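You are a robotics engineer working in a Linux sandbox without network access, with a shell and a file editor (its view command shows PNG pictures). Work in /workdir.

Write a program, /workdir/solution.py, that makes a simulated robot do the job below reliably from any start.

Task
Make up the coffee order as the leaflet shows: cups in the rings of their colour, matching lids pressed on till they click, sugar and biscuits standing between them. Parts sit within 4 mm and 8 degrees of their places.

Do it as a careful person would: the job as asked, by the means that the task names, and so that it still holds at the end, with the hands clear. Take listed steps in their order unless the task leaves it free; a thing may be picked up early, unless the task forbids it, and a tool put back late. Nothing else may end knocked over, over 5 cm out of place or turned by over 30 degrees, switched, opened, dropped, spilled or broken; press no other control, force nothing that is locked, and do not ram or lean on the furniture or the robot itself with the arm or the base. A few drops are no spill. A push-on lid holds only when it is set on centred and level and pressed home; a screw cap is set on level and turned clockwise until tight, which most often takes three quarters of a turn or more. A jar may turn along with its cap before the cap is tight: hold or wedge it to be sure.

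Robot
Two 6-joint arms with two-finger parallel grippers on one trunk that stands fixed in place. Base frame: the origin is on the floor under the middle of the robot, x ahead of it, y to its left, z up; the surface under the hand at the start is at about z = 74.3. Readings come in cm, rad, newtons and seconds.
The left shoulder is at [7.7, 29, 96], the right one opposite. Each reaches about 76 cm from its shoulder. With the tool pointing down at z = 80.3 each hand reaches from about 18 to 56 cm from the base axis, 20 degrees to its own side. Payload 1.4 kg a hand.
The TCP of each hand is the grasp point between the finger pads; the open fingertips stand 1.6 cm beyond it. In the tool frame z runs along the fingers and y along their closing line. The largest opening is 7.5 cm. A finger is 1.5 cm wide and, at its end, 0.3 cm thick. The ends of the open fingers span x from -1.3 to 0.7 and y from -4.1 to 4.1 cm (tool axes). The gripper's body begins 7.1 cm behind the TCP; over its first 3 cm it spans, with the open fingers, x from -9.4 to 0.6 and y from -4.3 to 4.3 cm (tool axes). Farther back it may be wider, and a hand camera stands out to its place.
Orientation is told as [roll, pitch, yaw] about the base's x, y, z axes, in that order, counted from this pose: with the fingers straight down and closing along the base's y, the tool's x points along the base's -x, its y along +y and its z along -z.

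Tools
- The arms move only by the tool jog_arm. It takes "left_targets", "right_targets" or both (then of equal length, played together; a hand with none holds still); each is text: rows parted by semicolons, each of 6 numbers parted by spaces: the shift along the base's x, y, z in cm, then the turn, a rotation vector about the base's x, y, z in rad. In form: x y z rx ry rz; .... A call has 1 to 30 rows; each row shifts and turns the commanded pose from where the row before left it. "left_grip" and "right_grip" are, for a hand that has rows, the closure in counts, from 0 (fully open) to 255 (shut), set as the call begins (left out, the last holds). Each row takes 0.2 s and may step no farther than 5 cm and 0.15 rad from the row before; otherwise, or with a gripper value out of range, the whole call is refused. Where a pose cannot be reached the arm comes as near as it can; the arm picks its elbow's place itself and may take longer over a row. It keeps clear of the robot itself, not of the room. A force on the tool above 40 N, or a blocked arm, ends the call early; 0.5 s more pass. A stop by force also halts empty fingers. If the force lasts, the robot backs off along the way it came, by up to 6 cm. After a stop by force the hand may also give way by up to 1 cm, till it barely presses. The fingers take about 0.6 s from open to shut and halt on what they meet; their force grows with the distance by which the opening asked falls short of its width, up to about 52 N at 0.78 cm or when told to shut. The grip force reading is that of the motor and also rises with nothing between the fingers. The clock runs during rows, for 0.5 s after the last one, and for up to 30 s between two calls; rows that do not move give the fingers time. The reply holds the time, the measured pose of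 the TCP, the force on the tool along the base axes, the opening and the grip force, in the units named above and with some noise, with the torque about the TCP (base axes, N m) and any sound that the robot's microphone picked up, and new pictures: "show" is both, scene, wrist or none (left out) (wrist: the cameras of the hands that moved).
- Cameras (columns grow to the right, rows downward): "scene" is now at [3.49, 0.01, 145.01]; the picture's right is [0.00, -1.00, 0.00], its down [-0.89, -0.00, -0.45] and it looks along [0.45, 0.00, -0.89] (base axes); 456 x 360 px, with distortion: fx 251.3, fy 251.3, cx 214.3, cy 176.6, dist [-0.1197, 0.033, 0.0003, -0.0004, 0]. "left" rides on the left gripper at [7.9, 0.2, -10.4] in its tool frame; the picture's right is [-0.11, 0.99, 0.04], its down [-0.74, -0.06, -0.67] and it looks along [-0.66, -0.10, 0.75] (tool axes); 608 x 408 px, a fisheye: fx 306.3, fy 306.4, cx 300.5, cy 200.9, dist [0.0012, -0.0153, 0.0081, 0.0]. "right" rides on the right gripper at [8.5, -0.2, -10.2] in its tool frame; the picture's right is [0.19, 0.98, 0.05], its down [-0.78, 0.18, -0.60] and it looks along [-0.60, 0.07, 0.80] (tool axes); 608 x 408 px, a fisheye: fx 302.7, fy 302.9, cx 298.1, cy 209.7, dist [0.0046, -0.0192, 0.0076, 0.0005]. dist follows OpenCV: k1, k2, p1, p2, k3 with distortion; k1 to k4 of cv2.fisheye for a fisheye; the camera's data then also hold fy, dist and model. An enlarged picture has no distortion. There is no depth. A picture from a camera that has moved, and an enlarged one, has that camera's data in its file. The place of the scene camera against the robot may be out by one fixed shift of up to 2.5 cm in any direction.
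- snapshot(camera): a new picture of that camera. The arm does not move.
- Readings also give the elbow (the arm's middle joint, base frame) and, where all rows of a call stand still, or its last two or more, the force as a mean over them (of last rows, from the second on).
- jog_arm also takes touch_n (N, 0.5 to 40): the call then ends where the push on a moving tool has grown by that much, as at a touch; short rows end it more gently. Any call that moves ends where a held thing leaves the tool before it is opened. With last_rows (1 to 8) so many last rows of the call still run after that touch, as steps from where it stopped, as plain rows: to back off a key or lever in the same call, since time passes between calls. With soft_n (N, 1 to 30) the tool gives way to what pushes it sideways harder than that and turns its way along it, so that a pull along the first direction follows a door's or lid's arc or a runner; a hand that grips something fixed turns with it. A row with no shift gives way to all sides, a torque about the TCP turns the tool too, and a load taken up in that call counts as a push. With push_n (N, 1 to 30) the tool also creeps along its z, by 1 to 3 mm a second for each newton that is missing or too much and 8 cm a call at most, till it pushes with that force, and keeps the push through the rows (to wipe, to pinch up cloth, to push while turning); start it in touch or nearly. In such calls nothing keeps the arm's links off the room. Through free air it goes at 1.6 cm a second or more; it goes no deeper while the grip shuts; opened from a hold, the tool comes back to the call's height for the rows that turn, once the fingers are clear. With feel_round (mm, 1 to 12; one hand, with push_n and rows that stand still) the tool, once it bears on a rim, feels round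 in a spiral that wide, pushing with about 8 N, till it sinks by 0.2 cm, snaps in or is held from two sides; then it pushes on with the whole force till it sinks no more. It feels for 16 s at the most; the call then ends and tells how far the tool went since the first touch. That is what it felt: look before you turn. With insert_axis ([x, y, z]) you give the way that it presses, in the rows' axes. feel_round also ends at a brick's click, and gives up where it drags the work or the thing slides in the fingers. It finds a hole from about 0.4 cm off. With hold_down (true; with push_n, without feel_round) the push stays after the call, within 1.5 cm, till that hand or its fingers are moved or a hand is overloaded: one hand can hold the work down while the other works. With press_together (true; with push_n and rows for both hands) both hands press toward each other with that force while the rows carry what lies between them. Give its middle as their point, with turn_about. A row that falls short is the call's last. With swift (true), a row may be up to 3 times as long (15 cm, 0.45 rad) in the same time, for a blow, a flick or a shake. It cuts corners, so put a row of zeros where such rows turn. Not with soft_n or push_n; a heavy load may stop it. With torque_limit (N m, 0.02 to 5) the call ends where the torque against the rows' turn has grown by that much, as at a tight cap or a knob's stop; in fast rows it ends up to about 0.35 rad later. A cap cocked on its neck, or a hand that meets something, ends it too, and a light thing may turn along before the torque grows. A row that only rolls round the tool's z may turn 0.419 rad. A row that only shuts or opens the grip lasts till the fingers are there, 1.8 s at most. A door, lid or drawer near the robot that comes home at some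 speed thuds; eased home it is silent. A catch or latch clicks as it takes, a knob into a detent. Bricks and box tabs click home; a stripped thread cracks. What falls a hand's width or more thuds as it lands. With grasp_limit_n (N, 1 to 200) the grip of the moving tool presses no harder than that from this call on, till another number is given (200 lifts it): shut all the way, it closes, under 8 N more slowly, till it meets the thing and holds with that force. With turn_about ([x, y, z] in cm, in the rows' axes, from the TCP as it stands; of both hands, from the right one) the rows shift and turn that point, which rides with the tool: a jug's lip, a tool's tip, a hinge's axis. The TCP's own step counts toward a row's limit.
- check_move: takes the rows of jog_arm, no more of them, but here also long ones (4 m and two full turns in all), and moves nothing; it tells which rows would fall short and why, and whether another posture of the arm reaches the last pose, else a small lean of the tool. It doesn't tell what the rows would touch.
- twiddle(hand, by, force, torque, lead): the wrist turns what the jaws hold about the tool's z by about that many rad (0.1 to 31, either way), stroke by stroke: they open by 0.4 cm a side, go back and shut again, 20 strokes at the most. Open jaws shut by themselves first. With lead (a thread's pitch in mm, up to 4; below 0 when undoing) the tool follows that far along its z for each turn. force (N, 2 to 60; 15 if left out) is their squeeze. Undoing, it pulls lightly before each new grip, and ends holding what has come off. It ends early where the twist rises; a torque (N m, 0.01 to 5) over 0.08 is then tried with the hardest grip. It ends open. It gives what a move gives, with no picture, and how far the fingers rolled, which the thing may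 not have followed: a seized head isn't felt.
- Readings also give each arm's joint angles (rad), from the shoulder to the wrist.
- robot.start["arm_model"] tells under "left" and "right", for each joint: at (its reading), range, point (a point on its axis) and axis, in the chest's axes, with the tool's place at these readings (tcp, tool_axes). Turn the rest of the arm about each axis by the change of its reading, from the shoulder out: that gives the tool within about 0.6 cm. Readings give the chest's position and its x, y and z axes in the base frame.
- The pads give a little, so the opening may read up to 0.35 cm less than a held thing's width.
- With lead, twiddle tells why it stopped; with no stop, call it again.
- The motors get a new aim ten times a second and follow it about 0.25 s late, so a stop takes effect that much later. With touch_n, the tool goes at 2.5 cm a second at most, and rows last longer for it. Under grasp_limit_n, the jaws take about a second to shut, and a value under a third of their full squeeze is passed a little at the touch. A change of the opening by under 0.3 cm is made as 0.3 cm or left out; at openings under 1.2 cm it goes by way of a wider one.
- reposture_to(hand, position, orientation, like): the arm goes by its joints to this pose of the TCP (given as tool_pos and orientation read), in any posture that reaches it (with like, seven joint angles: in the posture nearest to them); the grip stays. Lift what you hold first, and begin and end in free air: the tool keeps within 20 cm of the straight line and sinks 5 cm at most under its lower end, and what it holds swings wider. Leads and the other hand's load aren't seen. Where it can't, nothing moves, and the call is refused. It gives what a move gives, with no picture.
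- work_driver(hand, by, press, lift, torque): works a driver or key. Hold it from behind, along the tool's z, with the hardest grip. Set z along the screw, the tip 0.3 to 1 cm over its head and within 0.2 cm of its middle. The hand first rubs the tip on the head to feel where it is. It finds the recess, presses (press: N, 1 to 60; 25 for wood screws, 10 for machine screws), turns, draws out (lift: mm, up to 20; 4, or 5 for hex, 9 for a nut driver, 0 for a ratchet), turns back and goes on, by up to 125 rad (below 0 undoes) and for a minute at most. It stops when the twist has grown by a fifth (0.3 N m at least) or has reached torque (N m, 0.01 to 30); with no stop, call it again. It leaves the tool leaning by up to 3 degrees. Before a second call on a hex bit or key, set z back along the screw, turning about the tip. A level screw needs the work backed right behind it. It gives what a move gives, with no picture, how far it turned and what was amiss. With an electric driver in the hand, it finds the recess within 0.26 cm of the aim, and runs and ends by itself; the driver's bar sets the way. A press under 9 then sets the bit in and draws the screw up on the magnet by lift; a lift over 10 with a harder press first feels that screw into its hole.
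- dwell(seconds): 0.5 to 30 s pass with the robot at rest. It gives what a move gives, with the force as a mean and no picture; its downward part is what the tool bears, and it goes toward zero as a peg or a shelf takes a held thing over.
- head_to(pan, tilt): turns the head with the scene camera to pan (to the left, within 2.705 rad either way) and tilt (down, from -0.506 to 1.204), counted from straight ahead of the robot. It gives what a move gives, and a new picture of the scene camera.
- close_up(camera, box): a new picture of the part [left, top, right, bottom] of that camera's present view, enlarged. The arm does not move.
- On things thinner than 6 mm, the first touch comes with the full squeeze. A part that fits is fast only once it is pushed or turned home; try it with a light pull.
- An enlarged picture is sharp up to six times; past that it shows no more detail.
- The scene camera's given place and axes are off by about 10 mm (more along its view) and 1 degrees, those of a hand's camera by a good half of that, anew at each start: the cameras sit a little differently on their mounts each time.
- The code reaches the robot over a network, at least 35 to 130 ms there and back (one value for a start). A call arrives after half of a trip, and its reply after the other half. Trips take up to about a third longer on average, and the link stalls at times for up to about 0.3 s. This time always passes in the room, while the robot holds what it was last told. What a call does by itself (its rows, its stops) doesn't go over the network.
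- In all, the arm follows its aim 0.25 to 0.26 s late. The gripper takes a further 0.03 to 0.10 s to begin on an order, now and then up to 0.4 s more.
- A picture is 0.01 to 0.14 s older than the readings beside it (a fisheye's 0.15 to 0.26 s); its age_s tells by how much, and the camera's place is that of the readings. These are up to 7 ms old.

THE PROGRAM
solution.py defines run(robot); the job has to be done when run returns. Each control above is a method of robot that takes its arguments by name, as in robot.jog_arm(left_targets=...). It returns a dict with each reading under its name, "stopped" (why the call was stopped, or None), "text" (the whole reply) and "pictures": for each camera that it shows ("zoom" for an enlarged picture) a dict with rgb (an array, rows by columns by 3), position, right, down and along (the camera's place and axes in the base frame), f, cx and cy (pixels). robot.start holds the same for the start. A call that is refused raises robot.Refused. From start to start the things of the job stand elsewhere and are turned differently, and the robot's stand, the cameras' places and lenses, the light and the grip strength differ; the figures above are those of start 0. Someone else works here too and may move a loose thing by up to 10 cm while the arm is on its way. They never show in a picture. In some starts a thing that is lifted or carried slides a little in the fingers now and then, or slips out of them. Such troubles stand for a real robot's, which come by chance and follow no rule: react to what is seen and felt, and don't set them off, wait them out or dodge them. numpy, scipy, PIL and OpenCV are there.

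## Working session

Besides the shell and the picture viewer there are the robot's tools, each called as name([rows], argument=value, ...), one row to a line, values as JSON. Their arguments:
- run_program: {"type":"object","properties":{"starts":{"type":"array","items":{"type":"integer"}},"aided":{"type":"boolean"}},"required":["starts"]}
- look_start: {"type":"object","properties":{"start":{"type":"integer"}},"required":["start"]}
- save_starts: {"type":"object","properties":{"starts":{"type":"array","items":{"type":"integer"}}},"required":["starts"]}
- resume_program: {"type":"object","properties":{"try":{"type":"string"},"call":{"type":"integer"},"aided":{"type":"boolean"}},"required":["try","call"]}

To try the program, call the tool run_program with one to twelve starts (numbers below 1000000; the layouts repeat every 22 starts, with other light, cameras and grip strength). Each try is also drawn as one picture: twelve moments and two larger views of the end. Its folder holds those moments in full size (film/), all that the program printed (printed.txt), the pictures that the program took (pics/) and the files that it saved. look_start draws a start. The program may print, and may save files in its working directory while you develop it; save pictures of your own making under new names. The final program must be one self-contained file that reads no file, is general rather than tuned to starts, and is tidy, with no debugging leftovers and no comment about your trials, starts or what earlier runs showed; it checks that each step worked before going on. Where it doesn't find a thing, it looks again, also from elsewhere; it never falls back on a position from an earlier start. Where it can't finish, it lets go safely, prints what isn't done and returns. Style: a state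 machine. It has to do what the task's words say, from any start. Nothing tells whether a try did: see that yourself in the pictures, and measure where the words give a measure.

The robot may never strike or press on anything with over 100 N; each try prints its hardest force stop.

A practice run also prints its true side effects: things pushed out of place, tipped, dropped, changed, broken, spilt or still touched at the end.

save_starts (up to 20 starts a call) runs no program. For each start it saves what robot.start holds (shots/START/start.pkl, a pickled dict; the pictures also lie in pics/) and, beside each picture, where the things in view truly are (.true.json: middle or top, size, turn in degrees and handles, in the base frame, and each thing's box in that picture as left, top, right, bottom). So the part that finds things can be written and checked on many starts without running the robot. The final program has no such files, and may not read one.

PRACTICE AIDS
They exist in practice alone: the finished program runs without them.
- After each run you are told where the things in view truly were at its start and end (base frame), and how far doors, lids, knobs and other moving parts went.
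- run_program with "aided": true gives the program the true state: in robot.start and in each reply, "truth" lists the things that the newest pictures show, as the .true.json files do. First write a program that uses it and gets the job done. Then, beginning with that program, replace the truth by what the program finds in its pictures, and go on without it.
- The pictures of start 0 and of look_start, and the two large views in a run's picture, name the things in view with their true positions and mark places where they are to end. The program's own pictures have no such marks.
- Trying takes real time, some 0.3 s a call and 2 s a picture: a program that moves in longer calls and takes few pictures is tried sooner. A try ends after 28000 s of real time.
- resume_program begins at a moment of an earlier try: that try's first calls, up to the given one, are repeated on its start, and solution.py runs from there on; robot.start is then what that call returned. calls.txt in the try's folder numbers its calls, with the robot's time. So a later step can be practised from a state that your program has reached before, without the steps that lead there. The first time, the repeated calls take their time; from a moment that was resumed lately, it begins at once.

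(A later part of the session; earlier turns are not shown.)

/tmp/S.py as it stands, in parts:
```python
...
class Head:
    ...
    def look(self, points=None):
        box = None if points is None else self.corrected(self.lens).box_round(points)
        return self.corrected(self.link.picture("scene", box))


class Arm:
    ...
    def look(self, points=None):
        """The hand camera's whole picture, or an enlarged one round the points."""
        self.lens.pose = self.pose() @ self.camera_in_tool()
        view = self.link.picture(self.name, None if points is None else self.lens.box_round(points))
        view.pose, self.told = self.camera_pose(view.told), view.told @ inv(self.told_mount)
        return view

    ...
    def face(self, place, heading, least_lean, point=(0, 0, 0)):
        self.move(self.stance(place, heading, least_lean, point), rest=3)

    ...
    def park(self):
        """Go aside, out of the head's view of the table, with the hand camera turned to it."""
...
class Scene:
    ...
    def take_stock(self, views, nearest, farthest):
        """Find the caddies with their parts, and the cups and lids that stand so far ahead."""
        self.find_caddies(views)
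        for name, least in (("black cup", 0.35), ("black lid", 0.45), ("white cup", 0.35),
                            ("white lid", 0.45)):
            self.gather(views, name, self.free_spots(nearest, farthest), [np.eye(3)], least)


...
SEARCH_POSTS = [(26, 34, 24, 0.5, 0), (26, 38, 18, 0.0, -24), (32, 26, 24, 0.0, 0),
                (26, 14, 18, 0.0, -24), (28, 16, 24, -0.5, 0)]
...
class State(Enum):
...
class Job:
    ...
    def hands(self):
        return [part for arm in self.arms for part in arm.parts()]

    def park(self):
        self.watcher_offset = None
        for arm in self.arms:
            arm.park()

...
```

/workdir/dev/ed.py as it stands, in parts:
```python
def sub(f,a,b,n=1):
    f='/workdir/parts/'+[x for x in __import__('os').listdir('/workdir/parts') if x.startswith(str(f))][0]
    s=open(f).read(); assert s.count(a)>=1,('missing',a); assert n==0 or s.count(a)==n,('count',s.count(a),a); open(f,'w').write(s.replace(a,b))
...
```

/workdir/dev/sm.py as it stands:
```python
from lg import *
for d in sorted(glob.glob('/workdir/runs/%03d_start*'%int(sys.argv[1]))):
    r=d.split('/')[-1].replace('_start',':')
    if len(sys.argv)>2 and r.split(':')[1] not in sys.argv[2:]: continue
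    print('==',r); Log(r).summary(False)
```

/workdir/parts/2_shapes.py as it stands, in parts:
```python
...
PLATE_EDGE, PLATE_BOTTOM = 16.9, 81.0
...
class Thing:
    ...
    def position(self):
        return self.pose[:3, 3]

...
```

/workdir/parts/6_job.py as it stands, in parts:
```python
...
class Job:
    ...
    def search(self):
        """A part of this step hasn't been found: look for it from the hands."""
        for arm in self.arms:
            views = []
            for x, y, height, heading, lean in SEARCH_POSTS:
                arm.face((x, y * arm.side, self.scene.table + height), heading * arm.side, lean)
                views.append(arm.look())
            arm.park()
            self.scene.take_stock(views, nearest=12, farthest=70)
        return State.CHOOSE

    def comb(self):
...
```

```bash
cd /workdir && cat parts/1_base.py && cat parts/3_arm.py
```

```text
"""Make up the coffee order: cups, lids, sugar sticks and biscuits go into the carrier.

Every thing is found by fitting its outline to the edges in a picture. The arms and the
cameras are first calibrated against the pattern on the carrier; from then on all poses
are 4 x 4 matrices in that calibrated frame. Lengths are in cm and angles in rad.
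"""
import copy
import itertools
from collections import Counter
from dataclasses import dataclass, replace
from enum import Enum, auto

import cv2
import numpy as np
from numpy.linalg import inv, norm
from scipy.optimize import least_squares
from scipy.spatial import ConvexHull
from scipy.spatial.transform import Rotation

DEG = np.pi / 180
UP = np.array([0.0, 0.0, 1.0])
FINGERS_DOWN = np.diag([-1.0, 1.0, -1.0])


# ---------------------------------------------------------------- poses

def frame(rotation=np.eye(3), position=(0, 0, 0)):
    pose = np.eye(4)
    pose[:3, :3], pose[:3, 3] = rotation, position
    return pose


def turn(vector):
    return cv2.Rodrigues(np.array(vector, float))[0]


def upright(position, yaw=0.0):
    return frame(turn(yaw * UP), position)


def nudged(pose, step):
    """The pose shifted by step[:3] and turned about its own origin by step[3:]."""
    return frame(turn(step[3:]) @ pose[:3, :3], pose[:3, 3] + step[:3])


def shifted(pose, shift):
    return frame(pose[:3, :3], pose[:3, 3] + shift)


def gap(goal, pose):
    """The step that takes pose to goal."""
    rotation = Rotation.from_matrix(goal[:3, :3] @ pose[:3, :3].T)
    return np.r_[goal[:3, 3] - pose[:3, 3], rotation.as_rotvec()]


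def put(pose, points):
    return np.asarray(points, float) @ pose[:3, :3].T + pose[:3, 3]


def unit(vectors):
    return vectors / np.maximum(norm(vectors, axis=-1, keepdims=True), 1e-12)


def bearing(vector):
    return np.arctan2(vector[1], vector[0])


def yaw_of(pose):
    return bearing(pose[:, 0])


def tilt_of(pose):
    return np.arccos(np.clip(pose[2, 2], -1, 1))


def wrapped(angle, period=2 * np.pi):
    return (angle + period / 2) % period - period / 2


def tool_axes(heading, lean, roll=0.0):
    """The fingers point down, leaning toward the heading, and close across it."""
    return turn([0, 0, heading]) @ turn([0, -lean, 0]) @ turn([roll, 0, 0]) @ FINGERS_DOWN


def lattice(xs, ys, zs):
    return np.array(list(itertools.product(xs, ys, zs)), float)


# ---------------------------------------------------------------- pictures

class View:
    """A picture with its lens and the pose of its camera."""

    def __init__(self, picture):
        self.rgb = cv2.GaussianBlur(np.asarray(picture["rgb"], np.float32), (0, 0), 0.7)
        self.size = np.array(self.rgb.shape[1::-1])
        axes = np.array([picture["right"], picture["down"], picture["along"]]).T
        self.told = self.pose = frame(Rotation.from_matrix(axes).as_matrix(), picture["position"])
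        self.focal = np.array([picture["f"], picture.get("fy", picture["f"])])
        self.centre = np.array([picture["cx"], picture["cy"]])
        self.fisheye = picture.get("model") == "fisheye"
        self.dist = picture.get("dist", np.zeros(4))
        self.gradients = {}

    def shifted(self, shift):
        view = copy.copy(self)
        view.pose = shifted(self.pose, shift)
        return view

    def minus(self, other):
        view = copy.copy(self)
        view.rgb, view.gradients = self.rgb - other.rgb, {}
        return view

    def ray(self, pixel):
        """The direction in which a pixel of an enlarged picture looks."""
        return self.pose[:3, :3] @ unit(np.r_[(pixel - self.centre) / self.focal, 1])

    def project(self, points):
        local = (np.asarray(points, float) - self.pose[:3, 3]) @ self.pose[:3, :3]
        k = self.dist
        if self.fisheye:
            radius = norm(local[..., :2], axis=-1, keepdims=True) + 1e-9
            angle = np.arctan2(radius, local[..., 2:])
            flat = local[..., :2] / radius * angle * np.polyval([*k[3::-1], 1], angle ** 2)
        else:
            flat = local[..., :2] / np.maximum(local[..., 2:], 0.1)
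            if k[0]:
                flat = flat * np.polyval([k[1], k[0], 1], (flat ** 2).sum(axis=-1, keepdims=True))
        return flat * self.focal + self.centre

    def shows(self, pixels, border=3):
        return np.all((pixels > border) & (pixels < self.size - 1 - border), axis=-1)

    def pixels_per_cm(self, point):
        return self.focal[0] / norm(point - self.pose[:3, 3], axis=-1)

    def sample(self, pixels, image=None):
        """Values of the picture, or of an image like it, at a 2-D array of pixels."""
        image = self.rgb if image is None else image
        return cv2.remap(image, pixels.astype(np.float32), None, cv2.INTER_LINEAR,
                         borderMode=cv2.BORDER_REPLICATE)

    def gradient(self, blur):
        """Colour steps across columns and across rows, spread over so many pixels."""
        blur = max(1, round(blur))
        if blur not in self.gradients:
            soft = cv2.GaussianBlur(self.rgb, (0, 0), blur)
            self.gradients[blur] = [np.gradient(soft, axis=axis) * 2.5 * blur for axis in (1, 0)]
        return self.gradients[blur]

    def box_round(self, points):
        pixels = self.project(points)
        low = np.clip(pixels.min(axis=0), 0, self.size - 40)
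        high = np.clip(pixels.max(axis=0), low + 40, self.size)
        return [float(value) for value in (*low, *high)]


# ---------------------------------------------------------------- the robot

SHOULDER = np.array([6.0, 30.0, 96.0])
# From each joint to the next, and the axis of each joint, with the forearm level and ahead.
LINKS = np.array([(2, 0, 0), (0, 0, 26.4), (24.5, 0, 6), (7.4, 0, 0), (0, 0, 0), (16.63, 0, -4.4)])
AXES = np.eye(3)[[2, 1, 1, 1, 2, 0]]
TOOL_AHEAD = turn([0, np.pi / 2, 0])
ELBOW_LIMIT, WRIST_LIMITS = 1.48, np.array([1.536, 1.536, 2.059])
# Spread of an arm's errors: joint offsets, joint gains, sag, its base and its camera's turn.
ARM_DOUBT = np.r_[np.array([1.5, 2.5, 2.5, 3, 2, 3]) * DEG, [0.015] * 6,
                  np.array([0.02, 0.02, 0.05]) * DEG, 1.5, 1.5, 0.8, DEG, DEG, [0.5 * DEG] * 4]
JOINT_STIFFNESS = 100 * np.array([80, 80, 80, 10, 10, 10])
# How far the command of a joint may lead it to either side before the joint follows.
JOINT_PLAY = 0.001 * np.array([4, 5, 3, 4.5, 3.5, 2.5])
HAND_CAMERA = np.array([9.2, 0.0, -11.0])
HEAD_DOUBT = np.array([1.6, 1.6, 2.0, DEG, DEG, DEG])


def counts(width):
    return int(round(255 * (1 - np.clip(width / OPENING, 0, 1))))


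class Slipped(Exception):
    """The fingers have shut further than the part in them would let them."""


class Link:
    """The robot's controls, with its newest readings and a count of the snaps that it heard."""

    def __init__(self, robot):
        self.robot = robot
        self.readings = robot.start
        self.snaps = 0

    def call(self, control, **arguments):
        reply = getattr(self.robot, control)(**arguments)
        if "left_tool_pos" in reply:
            self.readings = reply
        self.snaps += any(sound in str(reply.get("heard")) for sound in ("snap", "click"))
        return reply

    def picture(self, camera, box=None):
        if box is None:
            return View(self.call("snapshot", camera=camera)["pictures"][camera])
        return View(self.call("close_up", camera=camera, box=box)["pictures"]["zoom"])


class Head:
    """The scene camera."""

    def __init__(self, link):
        self.link = link
        self.doubt, self.errors = HEAD_DOUBT, np.zeros(6)
        self.lens = View(link.readings["pictures"]["scene"])

    def turn_to(self, pan, tilt):
        reply = self.link.call("head_to", pan=pan, tilt=tilt)
        self.lens = self.corrected(View(reply["pictures"]["scene"]))

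    def camera_pose(self, told):
        return nudged(told, self.errors)

    def corrected(self, view):
        view.pose = self.camera_pose(view.told)
        return view

    def look(self, points=None):
        box = None if points is None else self.corrected(self.lens).box_round(points)
        return self.corrected(self.link.picture("scene", box))


class Arm:
    """One arm with its hand camera. Poses are true ones, unless they are called told."""

    def __init__(self, link, name):
        self.link, self.name = link, name
        self.side = 1 if name == "left" else -1
        self.shoulder = SHOULDER * (1, self.side, 1)
        self.doubt, self.errors = ARM_DOUBT, np.zeros(len(ARM_DOUBT))
        self.lens = View(link.readings["pictures"][name])
        self.told = self.command = self.read_pose()
        self.lead = np.zeros(6)
        self.mount = self.told_mount = inv(self.told) @ self.lens.told
        self.fingertips_match = 0.0
        self.least_width = None  # of the fingers while they hold a part
        self.balks = []          # poses at which the hand couldn't do its work

    # kinematics

    def joints(self, told):
        """The joint angles of a told pose, and the cm of reach that are left."""
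        axes = told[:3, :3] @ TOOL_AHEAD.T
        wrist = told[:3, 3] - axes @ LINKS[5] - self.shoulder
        swing = bearing(wrist)
        pitch, bend, roll = Rotation.from_matrix(turn(-swing * UP) @ axes).as_euler("YZX")
        out, _, up = turn(-swing * UP) @ wrist - LINKS[0] - turn([0, pitch, 0]) @ LINKS[3]
        upper, fore, span = norm(LINKS[1]), norm(LINKS[2]), np.hypot(out, up)
        fold = np.arccos(np.clip((span ** 2 - upper ** 2 - fore ** 2) / (2 * upper * fore), -1, 1))
        lift = np.arctan2(out, up) - np.arctan2(fore * np.sin(fold), upper + fore * np.cos(fold))
        elbow = fold - np.arctan2(LINKS[2, 0], LINKS[2, 2])
        return np.array([swing, lift, elbow, pitch - lift - elbow, bend, roll]), upper + fore - span

    def chain(self, angles):
        """The tool's pose and the joints' places, from the shoulder."""
        axes, places = np.eye(3), [np.zeros(3)]
        for angle, axis, link in zip(angles, AXES, LINKS):
            axes = axes @ turn(angle * axis)
            places.append(places[-1] + axes @ link)
        return frame(axes @ TOOL_AHEAD, places[-1]), np.array(places)

    def true_pose(self, told):
        offset, gain, sag, base = np.split(self.errors[:-3], [6, 12, 15])
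        angles, _ = self.joints(told)
        plain, places = self.chain(angles)
        levers = ((places[5] + places[6]) / 2 - places[1:4]) @ turn(angles[0] * UP)[:, 0]
        bent, _ = self.chain(angles * (1 + gain) + offset + np.r_[0, sag * levers, 0, 0])
        stand = frame(position=self.shoulder)
        return nudged(stand, base) @ bent @ inv(stand @ plain) @ told

    def told_for(self, pose):
        told = pose
        for _ in range(3):
            told = nudged(told, gap(pose, self.true_pose(told)))
        return told

    def slack(self, pose):
        """About how many cm the pose lies inside what the arm can take."""
        return self.told_slack(nudged(pose, gap(pose, self.true_pose(pose))))

    def slack_between(self, start, end):
        """The least slack on the straight way from one told pose to another."""
        step = gap(end, start)
        return min(self.told_slack(nudged(start, share * step)) for share in np.arange(0.1, 1, 0.1))

    def told_slack(self, told):
        angles, reach = self.joints(told)
        camera = put(told, HAND_CAMERA)
        off_shoulder = norm((camera - self.shoulder)[:2]) - 8.3
        off_plate = max(camera[0] - 18.8, camera[2] - 86.8)
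        off_limits = min(*(WRIST_LIMITS - abs(angles[3:])), ELBOW_LIMIT - angles[2])
        return min(reach, off_shoulder, off_plate, 12 * off_limits)

    def trust(self, pose):
        """A merit that is low near the poses at which the hand has balked."""
        steps = [gap(pose, balk) for balk in self.balks]
        return min((0.5 + 0.2 * norm(step[:3]) + norm(step[3:]) for step in steps), default=2)

    def slopes(self):
        """For each joint, the step that the tool makes for a rad of its turn."""
        angles, _ = self.joints(self.told)
        pose, _ = self.chain(angles)
        return np.array([gap(self.chain(angles + row)[0], pose) for row in 1e-4 * np.eye(6)]) / 1e-4

    # senses

    def reading(self, what):
        return self.link.readings[f"{self.name}_{what}"]

    def read_pose(self):
        roll, pitch, yaw = self.reading("orientation")
        return frame(tool_axes(yaw, -pitch, roll), self.reading("tool_pos"))

    def pose(self):
        return self.true_pose(self.told)

    def width(self):
        return self.reading("gripper_width")

    def camera_in_tool(self):
        return frame(turn(self.errors[-3:])) @ self.mount

    def camera_pose(self, told):
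        return self.true_pose(told @ inv(self.told_mount)) @ self.camera_in_tool()

    def look(self, points=None):
        """The hand camera's whole picture, or an enlarged one round the points."""
        self.lens.pose = self.pose() @ self.camera_in_tool()
        view = self.link.picture(self.name, None if points is None else self.lens.box_round(points))
        view.pose, self.told = self.camera_pose(view.told), view.told @ inv(self.told_mount)
        return view

    def look_at(self, thing, margin):
        corners = thing.corners()[::2, None] + margin * lattice((-1, 1), (-1, 1), (-1, 0.5))
        return self.look(corners.reshape(-1, 3))

    def parts(self):
        """The fingers and the palm, as things that hide others."""
        pose, half = self.pose(), self.width() / 2
        return [Thing("left finger", shifted(pose, half * pose[:3, 1])),
                Thing("right finger", shifted(pose, -half * pose[:3, 1])), Thing("palm", pose)]

    def find_fingertips(self):
        """Learn from the open fingertips in the picture how the camera sits on the hand."""
        view = self.look(put(self.pose(), lattice((-1, 1.5), (-6.2, 6.2), (-1, 2.6))))
        view.pose = self.told_mount
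        doubt = doubts(0.7, 0.7, 0.4, 0.4)
        tips = seek(view, Thing("fingertips", np.eye(4)), 2.0, doubt, axes=view.pose[:3, :3],
                    depths=np.arange(-3, 3.1, 0.3))
        if tips.match > self.fingertips_match:
            self.fingertips_match, self.mount = tips.match, inv(tips.pose) @ self.told_mount

    # moves

    def play(self, rows, width=None, **options):
        """Play the rows; tells whether all of them ran."""
        options[f"{self.name}_targets"] = ";".join(" ".join(f"{value:.5f}" for value in row)
                                                   for row in rows)
        if width is not None:
            options[f"{self.name}_grip"], self.least_width = counts(width), None
        reply = self.link.call("jog_arm", **options)
        stopped = reply["stopped"] or "out of reach" in reply["text"]
        self.told = self.read_pose()
        for row in rows:
            before, self.command = self.command, nudged(self.command, row)
            turns = self.joints(self.command)[0] - self.joints(before)[0]
            self.lead = np.clip(self.lead + turns, -JOINT_PLAY, JOINT_PLAY)
        if stopped:
            self.command, self.lead = self.told, np.zeros(6)
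        if self.least_width and self.width() < self.least_width:
            raise Slipped
        return not stopped

    def step(self, step, pace=4.0, rest=2, first=(), **options):
        """After the first rows, ease through the step at up to pace cm a row; then rest."""
        count = int(np.ceil(1.5 * max(norm(step[:3]) / pace, norm(step[3:]) / 0.13, 0.01)))
        along = np.linspace(0, 1, count + 1)
        shares = np.diff(along ** 2 * (3 - 2 * along))
        rows = [*first, *np.outer(shares, step), *np.zeros((rest, 6))]
        return all(self.play(rows[i:i + 30], **options) for i in range(0, len(rows), 30))

    def go_halfway(self, told, **options):
        """Go to a stop on the way to a told pose, if the straight way won't do: the wrist has to
        turn the way round that suits it, and the hand has to pass ahead of the shoulder."""
        step = gap(told, self.told)
        if norm(step[3:]) > 1.3 or norm(step[:2]) > 8 and self.slack_between(self.told, told) < 0.3:
            angles = (self.joints(told)[0] + self.joints(self.told)[0]) / 2
            x, y, z = (told + self.told)[:3, 3] / 2
            stops = [frame(self.chain(angles)[0][:3, :3], (ahead, y, z))
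                     for ahead in np.arange(x, max(x + 1, 38), 2)]
            stop = max(stops, key=lambda each: min(0.5, self.slack_between(self.told, each),
                                                   self.slack_between(each, told)))
            self.step(gap(stop, self.told), **options)

    def move(self, goal, **options):
        """A long move, good to about a cm."""
        told = self.told_for(goal)
        self.go_halfway(told, **options)
        return self.step(gap(told, self.command), **options)

    def stance(self, place, heading, least_lean, point=(0, 0, 0)):
        """The pose with a point in the tool's axes at the place, as near to the heading and the
        lean as the arm allows."""
        outward = bearing(place - self.shoulder)
        heading = np.clip(heading, outward - 1.2, outward + 1.2)
        poses = [frame(tool_axes(heading, lean * DEG), place) @ inv(frame(position=point))
                 for lean in range(least_lean, 50, 3)]
        return max(poses, key=lambda pose: min(self.slack(pose), 1.0))

    def face(self, place, heading, least_lean, point=(0, 0, 0)):
        self.move(self.stance(place, heading, least_lean, point), rest=3)

    def edge_to(self, goal, pace=1.2):
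        """An exact move: each joint that turns back is also taken through its play."""
        told = self.told_for(goal)
        self.go_halfway(told, pace=pace)
        turns = self.joints(told)[0] - self.joints(self.told)[0]
        through = (np.sign(turns) * JOINT_PLAY - self.lead) * np.clip(abs(turns) / 0.0015, 0, 1)
        return self.step(gap(told, self.told), pace, first=[through @ self.slopes()])

    def edge_by(self, shift, pace=1.2):
        return self.edge_to(shifted(self.pose(), shift), pace)

    def steer(self, point, way, down):
        """Step down, and take a point that the tool carries part of a level way. The shoulder and
        the elbow jerk when they turn back, so the base does that, which has play to take up, and
        the wrist, gently, so that the scatter of the steps averages out."""
        steps = np.vstack([self.slopes()[[0, 3]], np.r_[UP, 0, 0, 0]])
        at_point = steps[:, :3] + np.cross(steps[:, 3:], point - self.pose()[:3, 3])
        base, wrist, _ = way @ inv(at_point)
        return self.edge_to(nudged(self.pose(), (0.8 * base, 0.35 * wrist, -down) @ steps))

    def lower(self, depth, stride, give, up=UP):
        """Go straight down by the depth, or till held back by the give; tells the depth left."""
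        bottom, ordered = self.pose()[:3, 3] @ up - depth, depth
        while depth > 0.06 and depth - ordered < give:
            down = np.clip(depth, 0.15, stride)
            ordered = ordered - down if self.edge_by(-down * up) else -np.inf
            depth = self.pose()[:3, 3] @ up - bottom
        return depth

    def wiggle(self, radius):
        """Take the command once round a level circle, so that a caught edge can slip in."""
        loop = np.vstack([np.zeros(3), circle(radius, 0, 10), (radius, 0, 0), np.zeros((3, 3))])
        self.play(np.diff(np.c_[loop, np.zeros_like(loop)], axis=0))

    def press(self, most):
        """Press straight down ever harder, up to so many N or till something snaps."""
        for force in np.arange(6, most + 1, 3.5):
            felt, slopes = np.array(self.reading("ft_force")), self.slopes()
            more = np.r_[np.clip(0.4 * felt[:2], -1, 1), -np.clip(force - felt[2], 2.5, 4.5)]
            bend = (slopes[:, :3] @ more / JOINT_STIFFNESS) @ slopes
            if not self.step(bend, pace=1.0) or self.link.snaps:
                break

    def relax(self):
        """Take the command back to where the tool is, so that it no longer presses."""
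        self.step(gap(self.told, self.command), pace=1.0)

    def grip(self, width, **options):
        for _ in range(3):
            if self.play(np.zeros((5, 6)), width=width, **options):
                break

    def step_back(self):
        """Let go of what the other hand holds and get out of its way."""
        self.grip(OPENING)
        self.edge_by(-6 * self.pose()[:3, 2])
        self.park()

    def park(self):
        """Go aside, out of the head's view of the table, with the hand camera turned to it."""
        aside = frame(tool_axes(-0.5 * self.side, 10 * DEG), (20, 48 * self.side, 100))
        for _ in range(3):
            if norm(gap(aside, self.pose())) > 3:
                self.move(aside, width=OPENING)
                self.command = self.told


class Calibration:
    """Finds the errors of the arms and the head, and the carrier's place and scale."""

    def __init__(self, carrier):
        self.carrier = carrier
        self.sightings = []

    def add(self, owner, view, found):
        spread = 4 * found.doubt + doubts(0.08, 0.08, 0.12, 0.12)
        weight = np.linalg.cholesky(inv(spread)).T
        self.sightings.append((owner, view.told, view.pose, found, weight))

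    def misfits(self):
        rows = []
        for owner, told, assumed, found, weight in self.sightings:
            relative = inv(owner.camera_pose(told)) @ self.carrier.pose
            relative[:3, 3] *= found.scale / self.carrier.scale
            rows.append(weight @ gap(assumed @ relative, found.pose))
        return np.array(rows)

    def solve(self):
        """Fit all errors to the sightings; gives the worst misfit in standard deviations."""
        owners = list(dict.fromkeys(sighting[0] for sighting in self.sightings))
        ends = np.cumsum([5] + [len(owner.doubt) for owner in owners])

        def residuals(values):
            self.carrier = Thing("carrier", upright(values[:3], values[3] * DEG), values[4] / 50)
            for owner, part in zip(owners, np.split(values, ends)[1:]):
                owner.errors = part * owner.doubt
            return np.r_[self.misfits().ravel(), values[5:], (self.carrier.scale - 1) / 0.1]

        carrier = self.carrier
        start = np.r_[carrier.position, yaw_of(carrier.pose) / DEG, 50 * carrier.scale,
                      np.concatenate([owner.errors / owner.doubt for owner in owners])]
        residuals(least_squares(residuals, start, max_nfev=5).x)
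        return abs(self.misfits()).max()
```

```bash
cd /workdir/dev && python3 - <<'E'
from ed import *
sub(6,'''        """A part of this step hasn't been found: look for it from the hands."""
        for arm in self.arms:
            views = []
            for x, y, height, heading, lean in SEARCH_POSTS:
                arm.face((x, y * arm.side, self.scene.table + height), heading * arm.side, lean)
                views.append(arm.look())
            arm.park()
            self.scene.take_stock(views, nearest=12, farthest=70)
        return State.CHOOSE
''','''        """A part of this step hasn't been found: look for it from the hands, which also see better
        than the head what stands close to the robot's plate."""
        scene, views = self.scene, []
        for arm in self.arms:
            for x, y, height, heading, lean in SEARCH_POSTS:
                arm.face((x, y * arm.side, scene.table + height), heading * arm.side, lean)
                views.append(arm.look())
            arm.park()
        scene.loose = [thing for thing in scene.loose if thing in scene.strays
                       or thing.kind not in ("cup", "lid") or thing.position[0] > PLATE_EDGE + 6]
        scene.take_stock(views, nearest=12, farthest=70)
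        return State.CHOOSE
''')
E
cd /workdir; cat dev/x9.py; grep -n "PLATE_EDGE\s*[,=]" parts/2_shapes.py; ./mk.sh dev/x9.py
```

```text
# ---- practice only: first set cups and lids down by the plate
def _stage(j, part, x, y):
    sc = j.scene; goal = upright((x, y, sc.table))
    if min(t.distance(goal[:3, 3] + UP) for t in sc.things() if t is not part and t.kind != "plate") < 5.5: return False
    plan = j.planner().move(part, [goal])
    if plan.merit <= 0.1: return False
    back = max(0, PLATE_EDGE + 5 - x)
    plan.goal, plan.release = shifted(plan.goal, (back, 0, 0)), shifted(plan.release, (back, 0, 0))
    if min(t.distance(plan.goal[:3, 3] + UP) for t in sc.things() if t is not part and t.kind != "plate") < 5.0: return False
    j.plan, j.held = plan, None; j.visits.clear(); st = State.APPROACH
    try:
        while st in (State.APPROACH, State.GRASP, State.CARRY, State.MEASURE, State.AIM):
            j.visits[st] += 1; st = getattr(j, st.name.lower())()
        if st is State.INSERT:
            a = plan.arm; a.edge_by(0.8 * UP); a.edge_by((-back, 0, 0)); plan.goal = goal
            j.insert(); a.relax(); a.grip(plan.grip.opening); a.edge_by(-8 * a.pose()[:3, 2]); j.withdraw()
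            print("staged", part.name, round(x, 1), round(y, 1), end="; ")
        else: j.back_off()
    except Slipped: j.back_off()
    j.survey(); return True
_sv = Job.survey; _ch = Job.choose; _staged = set()
def _choose(j):
    seats = j.open_seats(); kind = seats[0].kind if seats else None
    if kind not in ("cup", "lid"): return State.FINISH
    if kind not in _staged:
        _staged.add(kind); rng = np.random.default_rng(int(1e4 * j.scene.table) + len(_staged))
        for side in (1, -1):
            parts = [t for t in j.scene.loose if t.kind == kind and t.position[1] * side > 0 and t.position[0] > 23]
            for _ in range(40 if parts else 0):
                x = rng.uniform(18.2, 21) if kind == "cup" else rng.uniform(16.8, 20)
                if _stage(j, min(parts, key=lambda t: t.position[0]), x, side * rng.uniform(8, 42)): break
        j.visits.clear()
    return _ch(j)
Job.choose = _choose
24:PLATE_EDGE, PLATE_BOTTOM = 16.9, 81.0
172:    section = [(-20, 85.3), (PLATE_EDGE, 85.3), (PLATE_EDGE, PLATE_BOTTOM), (9, 70), (-20, 70)]
2359 solution.py
NO ATTR mean
UNUSED MORPH_CLOSE
UNUSED ZYZ
UNUSED MORPH_OPEN
UNUSED INTER_LINEAR
```

run_program(starts=[0,22,26], aided=true)

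```text
start 0: the program ran to its end; ended at 1338 s after 657 calls; force stops 0; side effects: order lid on the floor; picture: runs/041_start0/film.png
truly, at the start (base frame, cm): cup carrier middle [36.4, -2.5, 75.8], turned -16.0 degrees; black piccolo cup middle [26.2, 21.5, 77.4], turned -111.0 degrees; black piccolo cup middle [38.2, 18.6, 77.4], turned -131.0 degrees; white piccolo cup middle [30.1, -21.4, 77.4], turned -76.0 degrees; white piccolo cup middle [40.7, -23.2, 77.4], turned -111.0 degrees; wrapped biscuit middle [55.5, 23.0, 78.6], turned 103.0 degrees; sugar stick middle [54.1, 29.0, 78.7]; wrapped biscuit middle [54.0, -27.8, 78.6], turned 73.0 degrees; sugar stick middle [53.1, -33.9, 78.7]; black piccolo lid middle [34.5, 34.2, 75.1], turned -78.0 degrees; black piccolo lid middle [45.3, 30.6, 75.1], turned -50.0 degrees; white piccolo lid middle [25.1, -34.5, 75.1], turned -20.0 degrees; white piccolo lid middle [36.5, -37.2, 75.1], turned 7.0 degrees; sugar caddy middle [54.8, 25.8, 75.6], turned -77.0 degrees; sugar caddy middle [53.6, -30.7, 75.6], turned -99.0 degrees; leaflet middle [67.3, -2.8, 87.7], turned -99.0 degrees
truly, at the end (base frame, cm): cup carrier middle [36.6, -2.5, 75.8], turned -16.0 degrees; black piccolo cup middle [27.7, -5.1, 77.9], turned -98.0 degrees; black piccolo cup middle [30.3, 4.0, 77.9], turned -179.0 degrees; white piccolo cup middle [45.6, -0.2, 77.9], turned -169.0 degrees; white piccolo cup middle [43.0, -9.3, 77.9], turned -86.0 degrees; wrapped biscuit middle [55.5, 23.0, 78.6], turned 103.0 degrees; sugar stick middle [54.1, 29.0, 78.7]; wrapped biscuit middle [54.0, -27.8, 78.6], turned 73.0 degrees; sugar stick middle [53.1, -33.9, 78.7]; black piccolo lid middle [30.3, 4.0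, 81.3], turned -106.0 degrees; white piccolo lid middle [45.6, -0.2, 81.3], turned 153.0 degrees; white piccolo lid middle [43.0, -9.3, 81.3], turned 53.0 degrees
staged black cup 19.4 25.2; staged white cup 18.9 -17.2; staged black lid 17.1 38.8; staged white lid 18.6 -40.3; Not done: black lid, sugar stick, sugar stick, biscuit, biscuit
calls 657 views 224 real 1860 cpu 358

start 22: the program ran to its end; ended at 1015 s after 604 calls; force stops 0; side effects: none; picture: runs/041_start22/film.png
truly, at the start (base frame, cm): cup carrier middle [36.4, -2.5, 75.8], turned -16.0 degrees; black piccolo cup middle [26.2, 21.5, 77.4], turned -111.0 degrees; black piccolo cup middle [38.2, 18.6, 77.4], turned -131.0 degrees; white piccolo cup middle [30.1, -21.4, 77.4], turned -76.0 degrees; white piccolo cup middle [40.7, -23.2, 77.4], turned -111.0 degrees; wrapped biscuit middle [55.5, 23.0, 78.6], turned 103.0 degrees; sugar stick middle [54.1, 29.0, 78.7]; wrapped biscuit middle [54.0, -27.8, 78.6], turned 73.0 degrees; sugar stick middle [53.1, -33.9, 78.7]; black piccolo lid middle [34.5, 34.2, 75.1], turned -78.0 degrees; black piccolo lid middle [45.3, 30.6, 75.1], turned -50.0 degrees; white piccolo lid middle [25.1, -34.5, 75.1], turned -20.0 degrees; white piccolo lid middle [36.5, -37.2, 75.1], turned 7.0 degrees; sugar caddy middle [54.8, 25.8, 75.6], turned -77.0 degrees; sugar caddy middle [53.6, -30.7, 75.6], turned -99.0 degrees; leaflet middle [67.3, -2.8, 87.7], turned -99.0 degrees
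truly, at the end (base frame, cm): cup carrier middle [36.6, -2.6, 75.8], turned -16.0 degrees; black piccolo cup middle [27.7, -5.1, 77.9], turned -50.0 degrees; black piccolo cup middle [30.3, 3.9, 77.9], turned 178.0 degrees; white piccolo cup middle [45.5, -0.2, 77.9], turned -157.0 degrees; white piccolo cup middle [43.1, -9.4, 77.9], turned -94.0 degrees; wrapped biscuit middle [55.5, 23.0, 78.6], turned 103.0 degrees; sugar stick middle [54.1, 29.0, 78.7]; wrapped biscuit middle [54.0, -27.8, 78.6], turned 73.0 degrees; sugar stick middle [53.1, -33.9, 78.7]; black piccolo lid middle [27.7, -5.1, 81.3], turned -163.0 degrees; black piccolo lid middle [30.3, 3.9, 81.3], turned -103.0 degrees; white piccolo lid middle [45.5, -0.2, 81.3], turned 166.0 degrees; white piccolo lid middle [43.1, -9.4, 81.3], turned 51.0 degrees
staged black cup 18.5 24.0; staged white cup 18.9 -21.6; staged black lid 18.3 18.6; staged white lid 19.7 -33.4; Not done: sugar stick, sugar stick, biscuit, biscuit
calls 604 views 190 real 1410 cpu 146

start 26: the program ran to its end; ended at 1199 s after 661 calls; force stops 0; side effects: none; picture: runs/041_start26/film.png
truly, at the start (base frame, cm): cup carrier middle [33.3, 2.5, 75.9], turned -115.0 degrees; black piccolo cup middle [31.3, 21.9, 77.5], turned -101.0 degrees; black piccolo cup middle [39.0, 22.6, 77.5], turned -105.0 degrees; white piccolo cup middle [24.7, -18.9, 77.5], turned 180.0 degrees; white piccolo cup middle [49.6, -16.5, 77.5], turned -111.0 degrees; wrapped biscuit middle [52.6, 22.5, 78.6], turned 108.0 degrees; sugar stick middle [50.6, 28.1, 78.7]; wrapped biscuit middle [52.8, -26.4, 78.6], turned 111.0 degrees; sugar stick middle [54.8, -31.9, 78.7]; black piccolo lid middle [31.3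, 34.6, 75.2], turned -51.0 degrees; black piccolo lid middle [42.8, 34.0, 75.2], turned -155.0 degrees; white piccolo lid middle [23.8, -35.2, 75.2], turned 24.0 degrees; white piccolo lid middle [38.3, -27.7, 75.2], turned -6.0 degrees; sugar caddy middle [53.8, -29.0, 75.7], turned -69.0 degrees; leaflet middle [66.1, -1.1, 86.8], turned -88.0 degrees
truly, at the end (base frame, cm): cup carrier middle [33.6, 2.5, 75.9], turned -116.0 degrees; black piccolo cup middle [32.7, 11.5, 77.9], turned -110.0 degrees; black piccolo cup middle [41.1, 7.4, 77.9], turned -119.0 degrees; white piccolo cup middle [26.0, -2.6, 77.9], turned -149.0 degrees; white piccolo cup middle [34.5, -6.4, 77.9], turned -84.0 degrees; wrapped biscuit middle [52.6, 22.5, 78.6], turned 108.0 degrees; sugar stick middle [50.6, 28.1, 78.7]; wrapped biscuit middle [52.8, -26.4, 78.6], turned 111.0 degrees; sugar stick middle [54.8, -31.9, 78.7]; black piccolo lid middle [32.7, 11.5, 81.3], turned -66.0 degrees; black piccolo lid middle [41.1, 7.4, 81.3], turned 163.0 degrees; white piccolo lid middle [26.0, -2.6, 81.3], turned 15.0 degrees; white piccolo lid middle [34.5, -6.4, 81.3], turned 67.0 degrees
staged black cup 18.4 12.3; staged white cup 20.4 -15.1; staged black lid 17.2 14.5; staged white lid 19.0 -17.0; Not done: sugar stick, sugar stick, biscuit, biscuit
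calls 661 views 215 real 1727 cpu 197
```

```bash
cd /workdir/dev && export OMP_NUM_THREADS=1; cat lg.py | head -60; cat tail.py; python3 sm.py 41 | head -80
```

```text
from dbg import *
import re
NM={'black piccolo cup':'black cup','white piccolo cup':'white cup','black piccolo lid':'black lid','white piccolo lid':'white lid','wrapped biscuit':'biscuit','sugar stick':'sugar stick','sugar caddy':'caddy','cup carrier':'carrier'}
def TH(d): return S.Thing(**d)
def f1(a,n=1): return '['+' '.join('%.*f'%(n,x) for x in a)+']'
class Log:
    def __init__(s,run):
        d=glob.glob('/workdir/runs/%03d_start%s'%tuple(int(x) for x in run.split(':')))[0]; s.dir=d
        s.L,s.V,s.start=pickle.load(open(d+'/log.pkl','rb'))
        s.items=[]
        for i,e in enumerate(s.L):
            if e[0]=='state' and e[2]=='approach': s.items.append(i)
        s.items.append(len(s.L))
    def view(s,e):
        p=s.V[e[1]][1]
        if isinstance(p['rgb'],bytes): p=dict(p,rgb=cv2.imdecode(np.frombuffer(p['rgb'],np.uint8),1))
        v=S.View(p); v.pose=e[2]; return v
    def arm(s,e):
        class F: pass
        R=F(); R.start=s.start; a=S.Arm(S.Link(R),e[3]['arm']); a.errors,a.mount,a.told_mount,_=e[5][a.name=='right']; return a
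    def item(s,k): return s.L[s.items[k]:s.items[k+1]] if k>=0 else s.L[:s.items[0]]
    def pic(s,e,crop=1.3,size=330):
        v=s.view(e); res=[TH(t) for c,t in e[5]] if isinstance(e[5],list) else [TH(e[5])]
        return draw(v,res,[TH(t) for t in e[4]],crop=crop if len(res)==1 and res[0].name!='carrier' else None,size=size,txt='v%d %s %.2f'%(e[1],res[0].name,res[0].match) if res else '')
    def pics(s,ids,cols=4,**k): mont([s.pic(e,**k) for e in s.L if e[0] in('fit','seek','find_carrier') and e[1] in ids],'/workdir/v/a.png',cols)
    def head(s,k):
        e=s.item(k)[0]; p=e[3]; g,r=p['grasp'],p['release']
        hd=lambda t:np.degrees(S.bearing(t[:3,1])-np.pi/2)
        return '#%d call %d %s %s merit %.1f lean %.0f at %s hd %.0f -> %s hd %.0f'%(k,e[1],p['part']['name'],p['arm'],p['merit'],np.degrees(np.arccos(-g[2,2])),f1(g[:2,3]),hd(g),f1(r[:2,3]),hd(r))
    def show(s,k,states=None,calls=True):
        I=s.item(k); a=s.arm(I[0]); h=a.name; print(s.head(k)); on=True; nm=I[0][3]['part']['name']; z0=I[0][4]['pose'][2,3]
        for e in I:
            if e[0]=='state':
                on=states is None and e[2] not in('survey','choose') or states is not None and e[2] in states
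                if on: print('--',e[2])
            elif e[0]=='call' and h+'_tool_pos' in e[4]:
                r=e[4]; a.link.readings=r; a.told=a.read_pose(); k_=e[3]
                if not(on and calls): continue
                rows=np.array([[float(x) for x in q.split()] for q in k_.get(h+'_targets','0 0 0 0 0 0').split(';')]); P=a.pose()[:3,3]
                T=[t for t in r.get('truth',[]) if NM.get(t['name'])==nm]; t=min(T,key=lambda t:S.norm(P[:2]-t['centre'][:2])) if T else None
                ex={x:y for x,y in r.items() if not re.match('left_|right_|chest|head |t$|text|truth|.* joints allow|stops so|stopped in',x) and y is not None}
                print(e[1],f1(rows.sum(0)[:3],2),{x.replace(h+'_',''):y for x,y in k_.items() if 'targets' not in x} or '','->',f1(P-[0,0,z0],2),'F',f1(r[h+'_ft_force'],0),'w%.2f g%.0f'%(r[h+'_gripper_width'],r[h+'_grip_force']),'T'+f1(t['centre'])+str(t.get('tilt','')) if t else '',ex or '')
            elif e[0] in('fit','seek','find_carrier') and on:
                f=TH(e[5]); g=S.gap(f.pose,e[3]['pose'])
                print('     v%d %s m%.2f n%d d%s r%s at %s'%(e[1],f.name,f.match,f.seen,f1(g[:3],2),f1(np.degrees(g[3:])),f1(f.position-[0,0,z0],2)))
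    def truth(s,I,j,name,p):
        T=next((e[4]['truth'] for e in I[j::-1] if e[0]=='call' and any(NM.get(t['name'])==name for t in e[4].get('truth',[]))),[])
        T=[t for t in T if NM.get(t['name'])==name]
        return min(T,key=lambda t:S.norm(p-t['centre'])) if T else None
    def summary(s,all=True):
        for k in range(len(s.items)-1):
            I=s.item(k); st=''.join({'approach':'a','grasp':'g','carry':'c','measure':'m','check':'C','put_back':'P','aim':'A','thread':'T','insert':'I','release':'R','back_off':'B','trace':'t','hand_over':'H','DROP':'!','search':'s','comb':'o'}.get(e[2],'' if e[2] in('survey','choose','finish','review') else '('+e[2]+')') for e in I if e[0]=='state')
            ev=[(e[1],e[4].get('heard') or e[4].get('stopped')[15:60]) for e in I if e[0]=='call' and (e[4].get('stopped') or e[4].get('heard') not in(None,'snap'))]
            if '!' in st: ev=[x for x in ev if x[1]!='thud']
            loc=''
            for j,e in enumerate(I):
                if e[0]=='locate':
                    f=TH(e[5]); t=s.truth(I,j,f.name,f.middle())
                    loc+=' <m%.2f t%.0f %s T%s%s>'%(f.match,np.degrees(S.tilt_of(f.pose)),f1(f.middle(),0),t and f1(t['centre'],0),t and t.get('tilt',''))
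            if all or loc or ev or st not in('agcmAIRC','agcmATIRC','agcmAAIRC','agcmAATIRC'):


# ================= DEBUG TAIL
import pickle, time, traceback, copy, os
_LOG = []
_T0 = time.time()
_OUT = []
def _note(*a):
    _OUT.append(" ".join(str(x) for x in a))
class _Robot:
    def __init__(s, r):
        s.r = r; s.start = r.start; s.Refused = r.Refused; s.n = 0; s.truth = r.start.get("truth")
    def __getattr__(s, name):
        def f(**k):
            r = getattr(s.r, name)(**k); s.n += 1
            s.truth = r.get("truth", s.truth)
            _LOG.append(("call", s.n, name, k, {a: b for a, b in r.items() if a != "pictures"}))
            return r
        return f
def _plain(t):
    return dict(name=t.name, pose=t.pose.copy(), scale=t.scale, match=t.match, seen=t.seen)
_depth = [0]; _VIEWS = {}
def _wrap(name):
    g = globals(); f = g[name]
    import inspect; sig = inspect.signature(f)
    def w(*a, **k):
        _depth[0] += 1
        try: r = f(*a, **k)
        finally: _depth[0] -= 1
        if not _depth[0]:
            b = sig.bind(*a, **k).arguments; vs = list(np.ravel(a[0])); v = vs[0]
            res = [(c, _plain(t)) for c, t in r] if isinstance(r, list) else _plain(r)
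            _LOG.append((name, v.n, v.pose.copy(), _plain(a[1]), [_plain(t) for t in b.get("screens", ())], res, b.get("doubt"), [(u.n, u.pose.copy()) for u in vs[1:]]))
        return r
    g[name] = w
for _n in ("fit", "seek", "scan", "find_carrier"): _wrap(_n)
_vi = View.__init__
def _view_init(s, p):
    _vi(s, p); s.n = len(_VIEWS); _VIEWS[s.n] = (_R[0].n, dict(p, rgb=cv2.imencode(".jpg", np.asarray(p["rgb"], np.uint8), [cv2.IMWRITE_JPEG_QUALITY, 97, cv2.IMWRITE_JPEG_SAMPLING_FACTOR, cv2.IMWRITE_JPEG_SAMPLING_FACTOR_444])[1].tobytes()))
View.__init__ = _view_init
_R = [None]
def _state(name):
    f = getattr(Job, name)
    def w(s):
        p = s.plan
        _LOG.append(("state", _R[0].n, name, p and dict(merit=p.merit, arm=p.arm.name, part=_plain(p.part), grasp=p.grasp, release=p.release, seat=p.seat and p.seat.at),
                     s.scene and _plain(s.scene.carrier), [(a.errors.copy(), a.mount.copy(), a.told_mount.copy(), a.fingertips_match) for a in s.arms], [_plain(t) for t in s.scene.loose] if s.scene else []))
        if _STOP(s, name): return State.DONE
        return f(s)
    setattr(Job, name, w)
for _s in State:
    if _s is not State.DONE: _state(_s.name.lower())
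def _STOP(s, name): return False
def run(robot):
    _R[0] = _Robot(robot)
    try: Job(_R[0]).run()
    except Exception: traceback.print_exc(limit=-2, file=__import__("sys").stdout)
    finally:
        pickle.dump((_LOG, _VIEWS, robot.start), open("log.pkl", "wb"))
        print("calls", _R[0].n, "views", len(_VIEWS), "real %.0f cpu %.0f" % (time.time() - _T0, time.process_time()))
_ps = print_lag
def print_lag(a, b):
    r = _ps(a, b); _LOG.append(("print", b, r)); return r
_loc = locate
def locate(views, part, place, things):
    _depth[0] += 1
    try: r = _loc(views, part, place, things)
    finally: _depth[0] -= 1
    _LOG.append(("locate", [(v.n, v.pose.copy()) for v in views], _plain(part), place, [_plain(t) for t in things], _plain(r)))
    return r

_sah = Job.see_at_hole
def _see_at_hole(s, carrier):
    r = _sah(s, carrier)
    _LOG.append(("hole", _R[0].n, s.over_rim(), r[1].copy(), r[0].match, s.plan.arm.pose(), s.foot() - s.plan.goal[:3, 3], s.visits[State.THREAD], s.watcher_offset is not None))
    return r
Job.see_at_hole = _see_at_hole
== 041:0
#0 c42 black cup l m0.5 t0 l18>18 agcmAI  
#1 c78 white cup r m1.2 t0 l0>0 agcmAI  
#2 c113 black cup l m1.9 t0 l20>20 agcmAIRC(peek)  
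#4 c205 white cup r m2.0 t0 l20>20 agcmAIRCs(peek)  
#6 c318 black lid l m0.7 t0 l12>12 agcmAI [(348, 'thud, thud')] 
#7 c354 white lid r m1.0 t0 l6>6 agcmAI  
#9 c431 white lid r m2.0 t0 l20>20 agcmAIRCs(peek)  
#10 c501 white lid r m1.0 t0 l6>6 agcmAIRCsoso   <m0.45 t24 [43 0 77] T[30 4 81]0> <m0.35 t81 [40 -0 80] T[30 4 81]0> <m0.40 t0 [27 -5 82] T[30 4 81]0> <m0.32 t95 [40 -1 80] T[30 4 81]0> <m0.42 t0 [43 -1 78] T[30 4 81]0> <m0.44 t33 [43 -1 78] T[30 4 81]0> <m0.38 t11 [26 -5 82] T[30 4 81]0> <m0.28 t47 [40 -1 80] T[30 4 81]0>
== 041:22
#0 c43 black cup l m0.5 t0 l18>18 agcmAI  
#1 c80 white cup r m0.7 t0 l12>12 agcmAI  
#4 c205 white cup l m1.8 t0 l25>25 aBs(peek)  
#5 c238 black cup l m0.5 t0 l18>18 agcmAIRCs(peek)  
#7 c354 black lid l m0.8 t0 l6>6 agcmAI  
#8 c389 white lid r m0.9 t0 l6>6 agcmAI  
#9 c424 black lid l m2.0 t0 l20>20 agcmAIRC(peek)  
#11 c515 white lid r m2.0 t0 l20>20 agcmAIRC(peek)  
== 041:26
#0 c46 black cup l m0.8 t0 l6>6 agcmAI  
#1 c85 white cup r m1.6 t0 l10>10 agcmAI  
#3 c166 black cup l m2.0 t0 l20>20 agcmAIRCs(peek)  
#4 c234 white cup r m1.2 t0 l0>0 agcmAIRCs(peek)  
#6 c345 black lid l m0.7 t0 l12>12 agcmAI  
#7 c379 white lid r m1.0 t0 l6>6 agcmAI  
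#9 c459 white lid r m2.0 t0 l20>20 aB  
#10 c468 white lid r m1.8 t0 l20>20 agcmAAIRCs(peek)  
#11 c546 black lid l m0.5 t0 l18>18 agcmAIRCs(peek)  
```

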